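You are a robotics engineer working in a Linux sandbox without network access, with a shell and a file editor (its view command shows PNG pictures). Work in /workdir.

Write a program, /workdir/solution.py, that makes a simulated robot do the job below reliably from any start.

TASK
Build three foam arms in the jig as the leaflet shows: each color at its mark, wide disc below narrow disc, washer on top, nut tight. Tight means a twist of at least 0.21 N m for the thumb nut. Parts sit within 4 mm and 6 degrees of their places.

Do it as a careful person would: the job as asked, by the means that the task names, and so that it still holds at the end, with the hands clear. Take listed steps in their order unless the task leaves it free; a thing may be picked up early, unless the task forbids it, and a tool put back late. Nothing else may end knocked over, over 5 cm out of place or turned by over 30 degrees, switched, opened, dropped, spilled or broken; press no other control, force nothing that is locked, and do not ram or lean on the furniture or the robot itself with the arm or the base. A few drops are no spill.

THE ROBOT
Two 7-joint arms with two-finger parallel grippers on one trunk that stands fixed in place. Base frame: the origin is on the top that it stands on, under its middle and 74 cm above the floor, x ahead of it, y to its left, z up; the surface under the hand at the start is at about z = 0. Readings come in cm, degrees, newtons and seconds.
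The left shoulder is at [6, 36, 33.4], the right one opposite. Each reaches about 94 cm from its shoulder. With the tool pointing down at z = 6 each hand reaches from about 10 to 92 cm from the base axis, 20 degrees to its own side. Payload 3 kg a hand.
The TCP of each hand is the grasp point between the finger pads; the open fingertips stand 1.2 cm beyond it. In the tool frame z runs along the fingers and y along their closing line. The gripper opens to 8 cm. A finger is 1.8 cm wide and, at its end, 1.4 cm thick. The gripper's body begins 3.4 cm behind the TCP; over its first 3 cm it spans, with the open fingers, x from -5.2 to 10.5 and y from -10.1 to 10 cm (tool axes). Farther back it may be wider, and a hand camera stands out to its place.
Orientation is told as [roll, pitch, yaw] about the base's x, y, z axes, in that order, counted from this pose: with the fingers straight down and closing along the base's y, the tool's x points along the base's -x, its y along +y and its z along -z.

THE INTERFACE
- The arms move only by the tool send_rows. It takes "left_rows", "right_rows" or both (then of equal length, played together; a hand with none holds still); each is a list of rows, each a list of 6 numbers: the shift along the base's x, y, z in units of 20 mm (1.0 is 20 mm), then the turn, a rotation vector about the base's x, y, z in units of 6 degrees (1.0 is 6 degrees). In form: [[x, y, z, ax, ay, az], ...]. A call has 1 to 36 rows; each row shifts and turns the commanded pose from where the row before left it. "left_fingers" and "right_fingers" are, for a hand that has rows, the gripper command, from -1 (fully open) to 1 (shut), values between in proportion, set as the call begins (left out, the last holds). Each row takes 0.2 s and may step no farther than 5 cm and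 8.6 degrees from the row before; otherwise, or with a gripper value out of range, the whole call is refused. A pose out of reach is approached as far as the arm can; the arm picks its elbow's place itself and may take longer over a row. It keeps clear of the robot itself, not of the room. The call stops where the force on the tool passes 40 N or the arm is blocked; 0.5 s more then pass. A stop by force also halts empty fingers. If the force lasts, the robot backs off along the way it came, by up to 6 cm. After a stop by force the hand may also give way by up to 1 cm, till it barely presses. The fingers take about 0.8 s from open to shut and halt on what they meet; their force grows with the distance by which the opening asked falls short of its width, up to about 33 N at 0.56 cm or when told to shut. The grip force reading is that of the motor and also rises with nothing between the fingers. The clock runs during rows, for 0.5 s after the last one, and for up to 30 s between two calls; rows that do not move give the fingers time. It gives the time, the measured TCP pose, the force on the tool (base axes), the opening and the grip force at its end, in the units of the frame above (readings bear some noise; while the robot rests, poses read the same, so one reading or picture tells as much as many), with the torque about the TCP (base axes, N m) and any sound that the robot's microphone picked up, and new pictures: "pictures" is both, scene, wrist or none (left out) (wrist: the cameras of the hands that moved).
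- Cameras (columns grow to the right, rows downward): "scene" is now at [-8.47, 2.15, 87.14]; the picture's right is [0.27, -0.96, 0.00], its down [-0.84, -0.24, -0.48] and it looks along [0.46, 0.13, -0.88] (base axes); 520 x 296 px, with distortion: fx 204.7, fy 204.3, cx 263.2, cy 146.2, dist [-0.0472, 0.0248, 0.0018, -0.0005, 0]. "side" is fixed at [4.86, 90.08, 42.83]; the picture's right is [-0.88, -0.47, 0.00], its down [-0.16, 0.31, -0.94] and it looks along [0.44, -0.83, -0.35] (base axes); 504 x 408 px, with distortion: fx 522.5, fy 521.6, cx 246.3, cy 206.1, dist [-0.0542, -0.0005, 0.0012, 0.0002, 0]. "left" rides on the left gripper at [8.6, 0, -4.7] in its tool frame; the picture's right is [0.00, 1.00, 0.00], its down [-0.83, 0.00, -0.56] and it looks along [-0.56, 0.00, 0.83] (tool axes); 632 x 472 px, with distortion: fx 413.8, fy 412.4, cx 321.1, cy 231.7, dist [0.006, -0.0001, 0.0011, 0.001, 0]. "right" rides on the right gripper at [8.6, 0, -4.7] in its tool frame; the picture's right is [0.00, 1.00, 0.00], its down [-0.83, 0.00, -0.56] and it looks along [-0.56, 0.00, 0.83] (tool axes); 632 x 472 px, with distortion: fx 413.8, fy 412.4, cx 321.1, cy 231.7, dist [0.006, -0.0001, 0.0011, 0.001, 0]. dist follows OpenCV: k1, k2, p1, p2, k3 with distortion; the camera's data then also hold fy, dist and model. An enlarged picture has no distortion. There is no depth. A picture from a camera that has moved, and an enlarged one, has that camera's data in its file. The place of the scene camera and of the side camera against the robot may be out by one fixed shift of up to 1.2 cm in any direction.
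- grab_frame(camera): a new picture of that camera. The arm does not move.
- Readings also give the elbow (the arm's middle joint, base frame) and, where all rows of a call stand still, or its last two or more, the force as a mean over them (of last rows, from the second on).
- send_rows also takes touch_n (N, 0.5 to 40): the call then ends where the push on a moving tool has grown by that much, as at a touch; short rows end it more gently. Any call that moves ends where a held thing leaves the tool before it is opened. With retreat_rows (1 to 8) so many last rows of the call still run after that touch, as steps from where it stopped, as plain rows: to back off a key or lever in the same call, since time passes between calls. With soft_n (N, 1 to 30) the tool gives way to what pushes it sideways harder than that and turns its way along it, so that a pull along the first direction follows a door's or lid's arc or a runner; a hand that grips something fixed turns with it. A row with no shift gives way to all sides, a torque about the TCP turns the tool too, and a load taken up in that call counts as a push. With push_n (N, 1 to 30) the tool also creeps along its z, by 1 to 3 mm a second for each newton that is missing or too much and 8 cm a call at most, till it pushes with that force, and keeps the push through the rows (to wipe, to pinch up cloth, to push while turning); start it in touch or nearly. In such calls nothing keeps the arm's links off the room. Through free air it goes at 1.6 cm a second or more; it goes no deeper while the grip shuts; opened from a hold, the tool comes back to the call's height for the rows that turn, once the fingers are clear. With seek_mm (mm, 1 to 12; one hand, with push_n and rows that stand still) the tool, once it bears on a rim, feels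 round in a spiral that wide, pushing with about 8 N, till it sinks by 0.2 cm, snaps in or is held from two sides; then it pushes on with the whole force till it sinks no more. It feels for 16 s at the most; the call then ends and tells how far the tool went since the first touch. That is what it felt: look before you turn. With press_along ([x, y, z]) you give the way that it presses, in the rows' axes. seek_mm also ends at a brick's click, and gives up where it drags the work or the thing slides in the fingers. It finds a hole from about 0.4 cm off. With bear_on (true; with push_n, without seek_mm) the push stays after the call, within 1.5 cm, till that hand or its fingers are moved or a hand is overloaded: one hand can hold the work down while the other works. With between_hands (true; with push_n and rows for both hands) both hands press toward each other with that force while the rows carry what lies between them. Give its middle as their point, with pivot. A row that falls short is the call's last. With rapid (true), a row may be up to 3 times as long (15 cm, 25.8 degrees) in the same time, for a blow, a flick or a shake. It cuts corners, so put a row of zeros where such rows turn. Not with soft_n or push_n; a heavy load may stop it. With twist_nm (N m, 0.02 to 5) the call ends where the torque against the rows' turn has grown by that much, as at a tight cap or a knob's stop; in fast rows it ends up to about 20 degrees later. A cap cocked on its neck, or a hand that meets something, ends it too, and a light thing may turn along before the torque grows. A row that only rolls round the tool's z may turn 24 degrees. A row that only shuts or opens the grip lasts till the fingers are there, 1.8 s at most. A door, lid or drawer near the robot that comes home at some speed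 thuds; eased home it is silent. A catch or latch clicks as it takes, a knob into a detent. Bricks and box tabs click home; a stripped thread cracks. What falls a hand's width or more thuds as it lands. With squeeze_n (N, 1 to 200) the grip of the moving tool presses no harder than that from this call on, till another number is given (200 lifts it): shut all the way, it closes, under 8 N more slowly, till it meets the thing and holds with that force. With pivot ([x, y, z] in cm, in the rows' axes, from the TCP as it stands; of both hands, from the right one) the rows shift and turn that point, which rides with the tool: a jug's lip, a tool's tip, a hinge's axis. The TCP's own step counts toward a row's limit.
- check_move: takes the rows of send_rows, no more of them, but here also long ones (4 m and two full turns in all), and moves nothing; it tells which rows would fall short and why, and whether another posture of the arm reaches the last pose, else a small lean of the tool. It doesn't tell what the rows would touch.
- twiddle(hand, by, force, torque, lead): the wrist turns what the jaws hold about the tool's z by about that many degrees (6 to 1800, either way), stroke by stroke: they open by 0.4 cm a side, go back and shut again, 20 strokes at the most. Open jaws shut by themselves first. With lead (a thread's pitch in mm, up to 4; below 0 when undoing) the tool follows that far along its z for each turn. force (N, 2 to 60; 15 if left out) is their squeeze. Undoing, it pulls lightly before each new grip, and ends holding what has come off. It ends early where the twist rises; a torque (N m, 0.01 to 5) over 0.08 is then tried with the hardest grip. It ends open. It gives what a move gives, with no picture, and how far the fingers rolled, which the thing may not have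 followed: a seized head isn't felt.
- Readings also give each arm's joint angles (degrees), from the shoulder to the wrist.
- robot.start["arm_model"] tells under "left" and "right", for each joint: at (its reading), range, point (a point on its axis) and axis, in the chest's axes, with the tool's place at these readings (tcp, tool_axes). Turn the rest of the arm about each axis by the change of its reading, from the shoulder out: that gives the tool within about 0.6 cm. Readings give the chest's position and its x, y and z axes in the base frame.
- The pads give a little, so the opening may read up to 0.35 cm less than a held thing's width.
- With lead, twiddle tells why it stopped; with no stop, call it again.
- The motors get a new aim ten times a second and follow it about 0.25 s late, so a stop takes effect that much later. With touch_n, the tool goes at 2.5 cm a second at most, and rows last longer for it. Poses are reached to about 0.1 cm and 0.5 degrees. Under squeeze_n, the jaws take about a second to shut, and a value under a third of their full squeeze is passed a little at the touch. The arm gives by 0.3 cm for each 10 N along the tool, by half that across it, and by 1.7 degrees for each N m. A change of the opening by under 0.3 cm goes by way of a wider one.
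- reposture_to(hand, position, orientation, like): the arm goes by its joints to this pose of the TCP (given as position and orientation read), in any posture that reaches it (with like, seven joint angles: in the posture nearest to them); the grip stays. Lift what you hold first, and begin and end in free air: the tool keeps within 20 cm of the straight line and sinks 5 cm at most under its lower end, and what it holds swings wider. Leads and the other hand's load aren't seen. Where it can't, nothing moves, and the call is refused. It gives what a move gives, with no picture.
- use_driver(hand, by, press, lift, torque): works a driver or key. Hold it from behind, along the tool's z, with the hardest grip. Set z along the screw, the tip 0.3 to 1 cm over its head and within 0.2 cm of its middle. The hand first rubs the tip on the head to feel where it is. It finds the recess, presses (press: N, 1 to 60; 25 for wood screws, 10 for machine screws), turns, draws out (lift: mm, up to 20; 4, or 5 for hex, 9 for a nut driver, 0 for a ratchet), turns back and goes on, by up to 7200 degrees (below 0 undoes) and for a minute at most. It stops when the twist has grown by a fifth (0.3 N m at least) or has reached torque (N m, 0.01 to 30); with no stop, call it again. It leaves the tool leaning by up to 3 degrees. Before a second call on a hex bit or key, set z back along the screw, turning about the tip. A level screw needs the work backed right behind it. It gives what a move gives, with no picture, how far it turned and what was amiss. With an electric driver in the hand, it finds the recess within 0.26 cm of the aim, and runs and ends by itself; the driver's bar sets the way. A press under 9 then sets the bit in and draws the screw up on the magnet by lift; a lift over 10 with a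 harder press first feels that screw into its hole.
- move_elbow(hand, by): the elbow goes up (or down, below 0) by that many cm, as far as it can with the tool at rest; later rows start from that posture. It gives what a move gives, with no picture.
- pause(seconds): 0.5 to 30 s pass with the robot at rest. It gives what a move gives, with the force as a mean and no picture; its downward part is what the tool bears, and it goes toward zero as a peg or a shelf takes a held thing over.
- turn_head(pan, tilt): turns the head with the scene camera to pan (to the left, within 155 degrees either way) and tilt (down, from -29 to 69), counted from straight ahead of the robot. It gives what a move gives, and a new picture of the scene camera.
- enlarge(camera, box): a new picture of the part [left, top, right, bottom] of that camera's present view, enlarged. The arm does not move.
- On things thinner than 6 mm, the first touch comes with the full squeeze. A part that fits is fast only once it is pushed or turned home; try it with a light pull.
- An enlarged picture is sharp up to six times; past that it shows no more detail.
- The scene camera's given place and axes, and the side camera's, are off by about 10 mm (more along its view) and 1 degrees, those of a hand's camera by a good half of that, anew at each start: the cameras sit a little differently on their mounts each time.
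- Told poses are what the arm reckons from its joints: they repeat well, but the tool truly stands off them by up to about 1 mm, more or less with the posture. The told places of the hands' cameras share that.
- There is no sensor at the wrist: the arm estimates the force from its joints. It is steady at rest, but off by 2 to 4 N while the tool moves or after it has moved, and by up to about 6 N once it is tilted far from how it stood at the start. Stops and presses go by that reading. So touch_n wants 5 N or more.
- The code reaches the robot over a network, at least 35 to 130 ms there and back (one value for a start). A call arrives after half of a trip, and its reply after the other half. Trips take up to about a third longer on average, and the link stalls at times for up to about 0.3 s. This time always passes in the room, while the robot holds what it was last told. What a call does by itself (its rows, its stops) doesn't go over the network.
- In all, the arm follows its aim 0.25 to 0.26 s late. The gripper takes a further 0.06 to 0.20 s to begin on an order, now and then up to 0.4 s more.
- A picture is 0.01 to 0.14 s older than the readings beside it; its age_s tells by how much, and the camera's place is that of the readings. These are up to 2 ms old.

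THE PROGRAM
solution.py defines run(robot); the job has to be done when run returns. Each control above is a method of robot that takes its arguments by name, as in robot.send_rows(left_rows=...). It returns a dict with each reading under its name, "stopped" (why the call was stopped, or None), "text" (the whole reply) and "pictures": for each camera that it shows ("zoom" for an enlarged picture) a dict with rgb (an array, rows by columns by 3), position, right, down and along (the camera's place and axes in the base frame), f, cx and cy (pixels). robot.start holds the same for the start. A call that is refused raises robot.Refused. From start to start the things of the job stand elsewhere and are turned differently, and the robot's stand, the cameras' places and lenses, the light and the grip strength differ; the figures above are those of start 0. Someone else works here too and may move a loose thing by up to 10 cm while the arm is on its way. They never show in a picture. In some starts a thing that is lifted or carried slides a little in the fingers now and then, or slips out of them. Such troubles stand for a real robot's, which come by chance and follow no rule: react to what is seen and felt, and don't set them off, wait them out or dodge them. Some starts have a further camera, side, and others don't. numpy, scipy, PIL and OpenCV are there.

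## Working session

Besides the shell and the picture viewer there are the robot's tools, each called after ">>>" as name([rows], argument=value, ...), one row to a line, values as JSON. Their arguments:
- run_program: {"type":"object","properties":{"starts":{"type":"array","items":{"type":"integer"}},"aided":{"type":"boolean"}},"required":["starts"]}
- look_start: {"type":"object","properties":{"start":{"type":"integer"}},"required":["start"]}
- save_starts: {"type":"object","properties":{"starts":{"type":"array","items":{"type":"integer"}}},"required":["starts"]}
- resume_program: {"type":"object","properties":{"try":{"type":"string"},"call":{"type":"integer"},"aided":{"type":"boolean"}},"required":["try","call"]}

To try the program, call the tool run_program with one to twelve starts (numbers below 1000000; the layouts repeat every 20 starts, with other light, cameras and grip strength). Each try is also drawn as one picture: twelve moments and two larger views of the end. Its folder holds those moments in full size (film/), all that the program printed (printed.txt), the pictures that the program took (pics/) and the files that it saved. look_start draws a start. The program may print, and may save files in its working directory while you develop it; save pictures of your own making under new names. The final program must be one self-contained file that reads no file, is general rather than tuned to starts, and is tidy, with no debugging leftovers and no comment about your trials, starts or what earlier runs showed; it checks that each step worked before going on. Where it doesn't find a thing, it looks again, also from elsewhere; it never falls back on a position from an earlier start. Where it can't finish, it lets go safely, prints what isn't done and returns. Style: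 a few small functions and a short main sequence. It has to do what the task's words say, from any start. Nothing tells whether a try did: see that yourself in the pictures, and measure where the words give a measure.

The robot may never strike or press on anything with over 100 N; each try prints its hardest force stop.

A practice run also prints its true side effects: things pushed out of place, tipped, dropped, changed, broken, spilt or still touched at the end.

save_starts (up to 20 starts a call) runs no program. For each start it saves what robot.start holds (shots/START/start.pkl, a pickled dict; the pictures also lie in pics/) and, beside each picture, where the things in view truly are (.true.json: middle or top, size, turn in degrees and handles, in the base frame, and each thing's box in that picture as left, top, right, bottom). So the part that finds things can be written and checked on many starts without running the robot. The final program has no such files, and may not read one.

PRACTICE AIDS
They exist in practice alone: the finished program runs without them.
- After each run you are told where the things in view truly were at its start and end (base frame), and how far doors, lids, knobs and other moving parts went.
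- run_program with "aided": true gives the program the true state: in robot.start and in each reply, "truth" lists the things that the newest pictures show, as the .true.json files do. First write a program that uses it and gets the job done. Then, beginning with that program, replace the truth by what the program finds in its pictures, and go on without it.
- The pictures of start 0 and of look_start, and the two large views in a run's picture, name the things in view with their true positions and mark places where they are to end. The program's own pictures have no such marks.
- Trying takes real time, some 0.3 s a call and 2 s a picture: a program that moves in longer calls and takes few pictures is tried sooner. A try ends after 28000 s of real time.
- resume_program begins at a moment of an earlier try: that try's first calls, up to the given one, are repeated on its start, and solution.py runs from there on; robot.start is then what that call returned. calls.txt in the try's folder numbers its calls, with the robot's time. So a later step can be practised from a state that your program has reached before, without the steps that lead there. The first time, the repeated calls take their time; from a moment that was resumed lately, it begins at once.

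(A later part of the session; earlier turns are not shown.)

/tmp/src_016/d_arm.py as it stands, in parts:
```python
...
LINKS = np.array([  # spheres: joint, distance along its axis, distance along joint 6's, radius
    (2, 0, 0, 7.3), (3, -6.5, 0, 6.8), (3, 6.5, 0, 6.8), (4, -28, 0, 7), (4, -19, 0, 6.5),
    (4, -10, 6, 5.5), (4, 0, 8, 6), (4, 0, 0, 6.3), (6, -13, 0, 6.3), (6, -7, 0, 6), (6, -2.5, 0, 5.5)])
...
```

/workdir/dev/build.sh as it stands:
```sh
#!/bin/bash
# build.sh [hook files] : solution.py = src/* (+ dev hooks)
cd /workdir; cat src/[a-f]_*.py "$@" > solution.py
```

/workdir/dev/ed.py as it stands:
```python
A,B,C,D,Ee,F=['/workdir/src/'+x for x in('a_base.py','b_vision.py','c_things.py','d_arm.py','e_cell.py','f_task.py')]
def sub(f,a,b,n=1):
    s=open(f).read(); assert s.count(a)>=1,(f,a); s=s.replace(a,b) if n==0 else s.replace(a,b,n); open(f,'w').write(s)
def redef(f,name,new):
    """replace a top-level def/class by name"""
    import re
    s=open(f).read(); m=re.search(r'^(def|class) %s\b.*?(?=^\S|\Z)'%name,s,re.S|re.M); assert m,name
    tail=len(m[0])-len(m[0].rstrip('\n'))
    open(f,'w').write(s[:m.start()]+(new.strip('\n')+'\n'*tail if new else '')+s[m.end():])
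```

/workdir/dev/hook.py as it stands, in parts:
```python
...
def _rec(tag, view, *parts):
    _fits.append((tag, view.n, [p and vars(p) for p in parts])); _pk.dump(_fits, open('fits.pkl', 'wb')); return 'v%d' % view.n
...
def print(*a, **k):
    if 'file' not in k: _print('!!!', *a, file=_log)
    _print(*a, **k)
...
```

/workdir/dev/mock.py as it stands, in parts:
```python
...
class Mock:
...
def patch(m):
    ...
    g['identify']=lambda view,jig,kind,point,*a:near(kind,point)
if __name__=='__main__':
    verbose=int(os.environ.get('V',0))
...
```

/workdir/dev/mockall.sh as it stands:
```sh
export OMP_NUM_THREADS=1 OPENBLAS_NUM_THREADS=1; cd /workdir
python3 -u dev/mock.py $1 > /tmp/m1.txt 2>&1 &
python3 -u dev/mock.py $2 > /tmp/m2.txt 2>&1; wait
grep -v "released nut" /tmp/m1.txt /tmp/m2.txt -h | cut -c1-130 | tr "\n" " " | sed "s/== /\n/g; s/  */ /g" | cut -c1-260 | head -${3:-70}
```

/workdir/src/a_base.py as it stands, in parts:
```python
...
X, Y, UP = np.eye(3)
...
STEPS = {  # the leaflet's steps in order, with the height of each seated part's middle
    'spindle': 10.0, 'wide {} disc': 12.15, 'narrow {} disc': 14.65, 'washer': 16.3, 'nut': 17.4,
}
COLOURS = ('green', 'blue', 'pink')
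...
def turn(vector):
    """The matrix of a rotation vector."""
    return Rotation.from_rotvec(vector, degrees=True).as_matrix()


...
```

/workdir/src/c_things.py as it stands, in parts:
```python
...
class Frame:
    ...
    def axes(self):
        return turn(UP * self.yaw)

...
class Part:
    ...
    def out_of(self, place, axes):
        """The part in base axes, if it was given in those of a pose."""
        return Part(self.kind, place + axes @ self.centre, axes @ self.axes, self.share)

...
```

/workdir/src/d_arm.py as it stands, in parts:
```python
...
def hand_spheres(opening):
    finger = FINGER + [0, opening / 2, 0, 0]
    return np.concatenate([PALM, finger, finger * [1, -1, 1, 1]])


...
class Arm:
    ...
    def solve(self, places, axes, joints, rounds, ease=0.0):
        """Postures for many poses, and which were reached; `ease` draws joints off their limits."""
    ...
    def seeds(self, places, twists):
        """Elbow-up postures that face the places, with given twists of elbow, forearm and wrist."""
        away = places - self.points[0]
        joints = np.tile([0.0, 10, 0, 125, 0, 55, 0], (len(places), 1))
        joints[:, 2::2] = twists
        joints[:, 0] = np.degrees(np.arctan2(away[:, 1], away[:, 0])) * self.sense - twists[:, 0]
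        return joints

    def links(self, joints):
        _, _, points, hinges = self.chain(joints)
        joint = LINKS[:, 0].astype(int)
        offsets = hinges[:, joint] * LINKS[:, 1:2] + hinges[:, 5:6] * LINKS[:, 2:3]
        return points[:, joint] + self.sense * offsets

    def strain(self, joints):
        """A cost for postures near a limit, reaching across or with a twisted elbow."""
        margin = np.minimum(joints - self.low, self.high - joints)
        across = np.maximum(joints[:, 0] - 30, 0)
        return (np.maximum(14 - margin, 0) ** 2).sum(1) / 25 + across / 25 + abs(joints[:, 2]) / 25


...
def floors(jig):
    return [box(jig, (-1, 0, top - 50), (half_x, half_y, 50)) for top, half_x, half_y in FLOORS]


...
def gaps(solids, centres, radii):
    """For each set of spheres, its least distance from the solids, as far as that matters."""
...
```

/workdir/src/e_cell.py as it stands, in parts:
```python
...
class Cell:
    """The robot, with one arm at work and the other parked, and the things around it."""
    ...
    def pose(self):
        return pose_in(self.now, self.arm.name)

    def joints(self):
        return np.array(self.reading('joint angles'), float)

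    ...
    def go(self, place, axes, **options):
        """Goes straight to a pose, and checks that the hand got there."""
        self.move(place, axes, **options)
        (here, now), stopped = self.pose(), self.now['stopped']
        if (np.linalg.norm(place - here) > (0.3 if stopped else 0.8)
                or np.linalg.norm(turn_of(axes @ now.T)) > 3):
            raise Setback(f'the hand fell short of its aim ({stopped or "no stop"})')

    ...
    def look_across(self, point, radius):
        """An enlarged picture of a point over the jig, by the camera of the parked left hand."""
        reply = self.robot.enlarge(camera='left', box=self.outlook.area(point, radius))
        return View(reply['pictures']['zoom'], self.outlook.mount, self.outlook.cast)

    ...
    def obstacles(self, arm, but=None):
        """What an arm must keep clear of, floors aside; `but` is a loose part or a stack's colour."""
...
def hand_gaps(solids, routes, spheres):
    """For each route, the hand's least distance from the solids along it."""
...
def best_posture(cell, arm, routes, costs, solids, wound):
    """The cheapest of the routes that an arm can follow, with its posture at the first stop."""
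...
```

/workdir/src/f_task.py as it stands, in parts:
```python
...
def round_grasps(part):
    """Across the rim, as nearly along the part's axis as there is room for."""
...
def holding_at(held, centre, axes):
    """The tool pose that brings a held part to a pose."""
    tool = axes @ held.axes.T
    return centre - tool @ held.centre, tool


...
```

```bash
cd /workdir && V=1 OMP_NUM_THREADS=1 python3 -u dev/mock.py 2 2>&1 | awk '($1+0>370 && $1+0<640) || $1=="At" || $1=="!!" || $1=="laid" || $1=="Not"' | cut -c1-140 | head -50
```

```text
 372.7 repost left [31. -9. 24.] [ 25.   2.  36. 132.  -1.  47.  17.]
 389.2 repost left [20.5 -7.7 45.8] [-43.  18. 121. 107.  -6.  96. -85.]
 392.8 repost left [16.8  2.  24. ] [ -61.   38.  131.  158.  -35.   54. -186.]
   !! row not reached left [16.8  2.   8.6] [ -56.2   -3.6  131.3  163.5    9.9   14.4 -207. ]
At 395 s: the hand fell short of its aim (no stop).
 402.1 repost left [28.1  2.8 45.4] [ -1. -10.  49. 106.  11. 115. -39.]
 405.2 repost left [32.  -0.  34.5] [ 45.  -7.  -0. 123.  20.  84.  40.]
 413.6 repost left [19.   7.5 24. ] [ 64. -36.   2. 167.   1.  49.  20.]
 425.9 repost left [31.  9. 24.] [ 47. -24.   0. 158.   0.  46.  92.]
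At 531 s: no clear way was found.
 545.0 repost left [40.9  2.8 42.8] [  10.   -1.   40.  104.  -15.   98. -109.]
 548.3 repost left [16.8  2.  24. ] [ -61.   38.  131.  158.  -35.   54. -186.]
   !! row not reached left [16.8  2.   8.6] [ -56.2   -3.6  131.3  163.5    9.9   14.4 -207. ]
At 550 s: the hand fell short of its aim (no stop).
 557.1 repost left [28.9 -4.  29.2] [ -6.  22.  70. 111.  -9.  95. -63.]
 560.7 repost left [32.  -0.  34.5] [ 45.  -7.  -0. 123.  20.  84.  40.]
 568.7 repost left [ 20.9 -12.6  24. ] [ 20.   5.  51. 128.   6.  54.  52.]
 580.7 repost left [ 35.1 -23.1  24. ] [63. 29. -0. 90.  6. 70. 30.]
   laid down nut [ 35. -23.   2.] tilt 0
At 587 s: the nut lay badly in the fingers.
 590.7 repost left [28.2  0.  31. ] [ 57. -19.   0. 142.   4.  60.  55.]
 593.1 repost left [29.6 -2.4 31. ] [ 17. -21.  38. 140.  20.  57. 103.]
 597.0 repost left [29.6  2.4 31. ] [ 55. -20.   0. 142.  -0.  62.  -5.]
 599.4 repost left [32.  -0.  34.5] [ 45.  -7.  -0. 123.  20.  84.  40.]
 605.3 repost left [ 35. -23.  24.] [64. 24.  0. 99. -0. 57. 49.]
 616.9 repost left [31.  0. 24.] [ 55. -11.   1. 146.   0.  45. 100.]
   laid down nut [ 39.  -23.    2.1] tilt 0
At 748 s: the nut lay badly in the fingers.
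```

```bash
cd /workdir && cat > dev/n10.py <<'EOF'
import sys; sys.argv=sys.argv[:1]
exec(open('/workdir/dev/mock.py').read().split("if __name__")[0])
m=Mock(2); patch(m); cell=Cell(m); cell.jig,cell.leaflet,cell.marks=m.jig,m.leaf,dict(green=9.,blue=0.,pink=-9.)
cell.loose=[p for p in m.parts if p.kind=='nut']; print([p.centre for p in cell.loose])
for c in COLOURS: cell.stacks[c]=list(STEPS)[:4]
part=min(cell.loose,key=lambda p:p.centre[0])
G=[g for g in round_grasps(part) if g.cost<.1]
for arm in cell.arms:
    S=cell.obstacles(arm,part); gap=hand_gaps(S,G,hand_spheres(4.4))
    for g,a in zip(G,gap):
        if a>0.1:
            r=best_posture(cell,arm,[g],np.zeros(1),S+floors(cell.jig),False)
            q=arm.solve(g.stops[2][None],g.axes[None],arm.seeds(g.stops[2][None],np.array([[0,0,-45.]])),40,.3)
            L=arm.links(q[0]); each=[gaps(S,L[:,i:i+1],LINKS[i:i+1,3])[0] for i in range(len(LINKS))]
            print(arm.name,np.degrees(np.arctan2(g.axes[1,0],g.axes[0,0])).round(),'gap %.1f cost %.1f'%(a,r.cost),r.joints.round(),'|',q[0][0].round(),q[1],np.argmin(each),round(min(each),1))
EOF
python3 dev/n10.py
```

```text
[array([19. ,  7.5,  1.9]), array([16.8,  2. ,  1.9]), array([ 19.8, -12.3,   1.9])]
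right -150.0 gap 0.7 cost inf [ -22.   86.  107.  147.  -74.   96. -207.] | [ 79.  19.  -3. 154.   8.   7.  39.] [ True] 6 -4.1
right -135.0 gap 2.8 cost inf [ 95. -20. -21. 153. -10.  46.  37.] | [ 77.  19.  -2. 154.   6.   7.  25.] [ True] 6 -3.8
right -120.0 gap 2.1 cost inf [ 93. -20. -20. 153.  -9.  46.  21.] | [ 77.  19.  -2. 154.   5.   7.  11.] [ True] 6 -3.7
right -105.0 gap 1.2 cost inf [ 91. -20. -18. 153.  -8.  45.   5.] | [ 76.  19.  -1. 154.   3.   7.  -3.] [ True] 6 -3.5
right -90.0 gap 1.3 cost inf [ 90. -19. -16. 154.  -7.  45. -10.] | [ 75.  19.  -1. 154.   2.   7. -17.] [ True] 6 -3.3
right -75.0 gap 1.4 cost inf [ 88. -19. -14. 154.  -6.  45. -26.] | [ 75.  19.  -0. 154.   1.   7. -32.] [ True] 6 -3.2
right -60.0 gap 1.4 cost inf [ 86. -19. -12. 154.  -5.  45. -42.] | [ 74.  19.   0. 154.  -0.   7. -46.] [ True] 6 -3.0
right -45.0 gap 0.9 cost inf [ 84. -19. -10. 154.  -5.  45. -57.] | [ 73.  19.   0. 154.  -1.   7. -60.] [ True] 6 -2.9
right -30.0 gap 0.5 cost inf [ 82. -19.  -8. 154.  -4.  45. -73.] | [ 73.  19.   1. 154.  -2.   7. -74.] [ True] 6 -2.7
right 15.0 gap 0.4 cost inf [  77.  -19.   -3.  154.   -1.   45. -120.] | [  71.   19.    2.  154.   -6.    7. -117.] [ True] 6 -2.2
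right 45.0 gap 1.2 cost inf [  74.  -19.    0.  154.    0.   45. -151.] | [  69.   19.    3.  154.   -9.    7. -144.] [ True] 6 -1.8
right 60.0 gap 2.1 cost inf [  73.  -19.    2.  154.    1.   45. -166.] | [  68.   19.    4.  154.  -11.    7. -158.] [ True] 6 -1.5
right 75.0 gap 1.2 cost inf [  71.  -19.    3.  154.    1.   45. -182.] | [  67.   19.    4.  154.  -12.    7. -172.] [ True] 6 -1.3
right 90.0 gap 1.3 cost inf [  59.  -19.   16.  154.    7.   45. -201.] | [  66.   19.    5.  154.  -14.    7. -185.] [ True] 6 -1.0
right 105.0 gap 1.4 cost inf [  59.  -19.   16.  154.    7.   45. -207.] | [  57.   20.   11.  153.  -27.    8. -191.] [ True] 6 1.0
right 120.0 gap 1.4 cost inf [  66.  -19.    8.  154.    4.   45. -207.] | [ 98.  21. -16. 152.  36.   9. 107.] [ True] 6 -6.0
right 135.0 gap 0.9 cost inf [  55.  -20.   20.  154.    9.   45. -207.] | [ 90.  20. -10. 153.  26.   8. 100.] [ True] 6 -5.8
right 150.0 gap 0.5 cost inf [ -32.   57.  109.  149.  -57.   72. -207.] | [ 82.  19.  -5. 154.  13.   7.  94.] [ True] 6 -4.7
right 165.0 gap 0.5 cost inf [ -25.   78.  107.  147.  -69.   89. -207.] | [ 81.  19.  -4. 154.  12.   7.  80.] [ True] 6 -4.6
left -150.0 gap 0.7 cost inf [ -40.   62.  113.  155.  -58.   74. -207.] | [ 82.  17.  -4. 160.  22.   3.  86.] [ True] 6 -3.9
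left -135.0 gap 2.8 cost inf [  72.  -26.    1.  160.    0.   46. -207.] | [ 86.  17.  -6. 160.  29.   4.  96.] [ True] 6 -4.7
left -120.0 gap 2.1 cost inf [  79.  -26.   -7.  160.   -4.   46. -207.] | [ 94.  18. -12. 158.  41.   6. 102.] [ True] 6 -5.7
left -105.0 gap 1.2 cost 6.7 [ -61.   38.  131.  158.  -35.   54. -186.] | [  56.   17.    8.  159.  -34.    4. -188.] [ True] 6 4.5
left -90.0 gap 1.3 cost inf [  55.  -27.   19.  160.   12.   47. -206.] | [  62.   17.    4.  160.  -23.    3. -181.] [ True] 6 2.8
left -75.0 gap 1.4 cost inf [  68.  -26.    5.  160.    3.   46. -185.] | [  63.   17.    4.  160.  -21.    3. -167.] [ True] 6 2.5
left -60.0 gap 1.4 cost inf [  70.  -26.    3.  160.    2.   46. -169.] | [  64.   17.    3.  160.  -18.    3. -154.] [ True] 6 2.1
left -45.0 gap 0.9 cost inf [  72.  -26.    0.  160.    0.   46. -153.] | [  65.   17.    3.  160.  -16.    3. -141.] [ True] 6 1.8
left -30.0 gap 0.5 cost inf [  74.  -26.   -2.  160.   -1.   46. -137.] | [  67.   17.    2.  161.  -14.    3. -127.] [ True] 6 1.4
left 15.0 gap 0.4 cost inf [ 81. -26.  -9. 160.  -6.  46. -88.] | [ 69.  17.   1. 161.  -7.   3. -87.] [ True] 6 0.4
left 45.0 gap 1.2 cost inf [ 86. -27. -14. 160.  -9.  47. -56.] | [ 71.  17.   0. 161.  -3.   3. -61.] [ True] 6 -0.3
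left 60.0 gap 2.1 cost inf [ 87. -27. -16. 160. -10.  47. -40.] | [ 72.  17.   0. 161.  -0.   3. -47.] [ True] 6 -0.7
left 75.0 gap 1.2 cost inf [ 91. -27. -19. 160. -12.  47. -24.] | [ 73.  17.  -0. 161.   2.   3. -34.] [ True] 6 -1.0
left 90.0 gap 1.3 cost inf [ 92. -28. -21. 160. -13.  47.  -8.] | [ 74.  17.  -1. 161.   4.   3. -21.] [ True] 6 -1.3
left 105.0 gap 1.4 cost inf [ 95. -28. -24. 160. -15.  47.   9.] | [ 75.  17.  -1. 161.   6.   3.  -7.] [ True] 6 -1.7
left 120.0 gap 1.4 cost inf [ 97. -29. -26. 160. -17.  48.  25.] | [ 76.  17.  -1. 161.   8.   3.   6.] [ True] 6 -2.0
left 135.0 gap 0.9 cost inf [ 99. -29. -28. 160. -18.  48.  41.] | [ 77.  17.  -2. 161.  10.   3.  20.] [ True] 6 -2.2
left 150.0 gap 0.5 cost inf [ -30.   87.  109.  153.  -71.   96. -207.] | [ 78.  17.  -2. 161.  13.   3.  33.] [ True] 6 -2.7
left 165.0 gap 0.5 cost inf [ -29.   88.  110.  153.  -72.   97. -207.] | [ 79.  17.  -3. 161.  15.   3.  46.] [ True] 6 -2.9
```

```bash
cd /workdir && python3 - <<'EOF'
import sys; sys.path.insert(0,'/workdir/dev')
from ed import *
sub(D,"""        return (np.maximum(14 - margin, 0) ** 2).sum(1) / 25 + across / 25 + abs(joints[:, 2]) / 25
""","""        twist = np.where(abs(joints[:, 2]) < 75, abs(joints[:, 2]), np.inf)
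        return ((np.maximum(14 - margin, 0) ** 2).sum(1) + across + twist) / 25
""")
EOF
bash dev/mockall.sh "2 4 17" "10 12 3" 30
cat > dev/h_sp.py <<'EOF'

# ---- experiment: spindles only, with roll test pictures
_put_on2 = put_on
def put_on(cell, colour, step):
    if step != 'spindle': raise SystemError('spindles done')
    return _put_on2(cell, colour, step)
_line_up = line_up
_done = set()
def line_up(cell, centre, axes):
    key = cell.begun
    if key not in _done and key[0] != 'blue':
        _done.add(key)
        base = cell.held
        for r in (8, -15):
            try:
                cell.go(*holding_at(base, centre + 1.2 * UP, turn(UP * r) @ axes))
                p = base.out_of(*cell.pose()); v = cell.look_across(p.centre, 8.5); _rec('roll', v, p); L('roll picture', r, v.n)
            except Setback as e: L('roll test', e)
    _line_up(cell, centre, axes)
EOF
bash dev/build.sh dev/hook.py dev/h_sp.py
```

```text
start 2 [31. 0. 0.] 15 laid down nut [ 35. -23. 2.] tilt 0 At 531 s: the nut lay badly in the fingers. laid down nut [ 39. -23. 2.1] tilt 0 At 693 s: the nut lay badly in the fingers. time 826 calls 573 cpu 47 max 6.8 
start 4 [31. 0. 0.] 15 laid down nut [ 39. -23. 2.1] tilt 0 At 662 s: the nut lay badly in the fingers. time 802 calls 546 cpu 37 max 6.3 
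start 17 [36. 15. 0.] 15 time 788 calls 529 cpu 31 max 4.2 
start 10 [31. 0. 0.] 15 time 758 calls 521 cpu 29 max 6.2 
start 12 [36. -5. 0.] 15 time 734 calls 516 cpu 31 max 5.0 
start 3 [36. 0. 0.] 15 time 766 calls 525 cpu 23 max 3.9 
```

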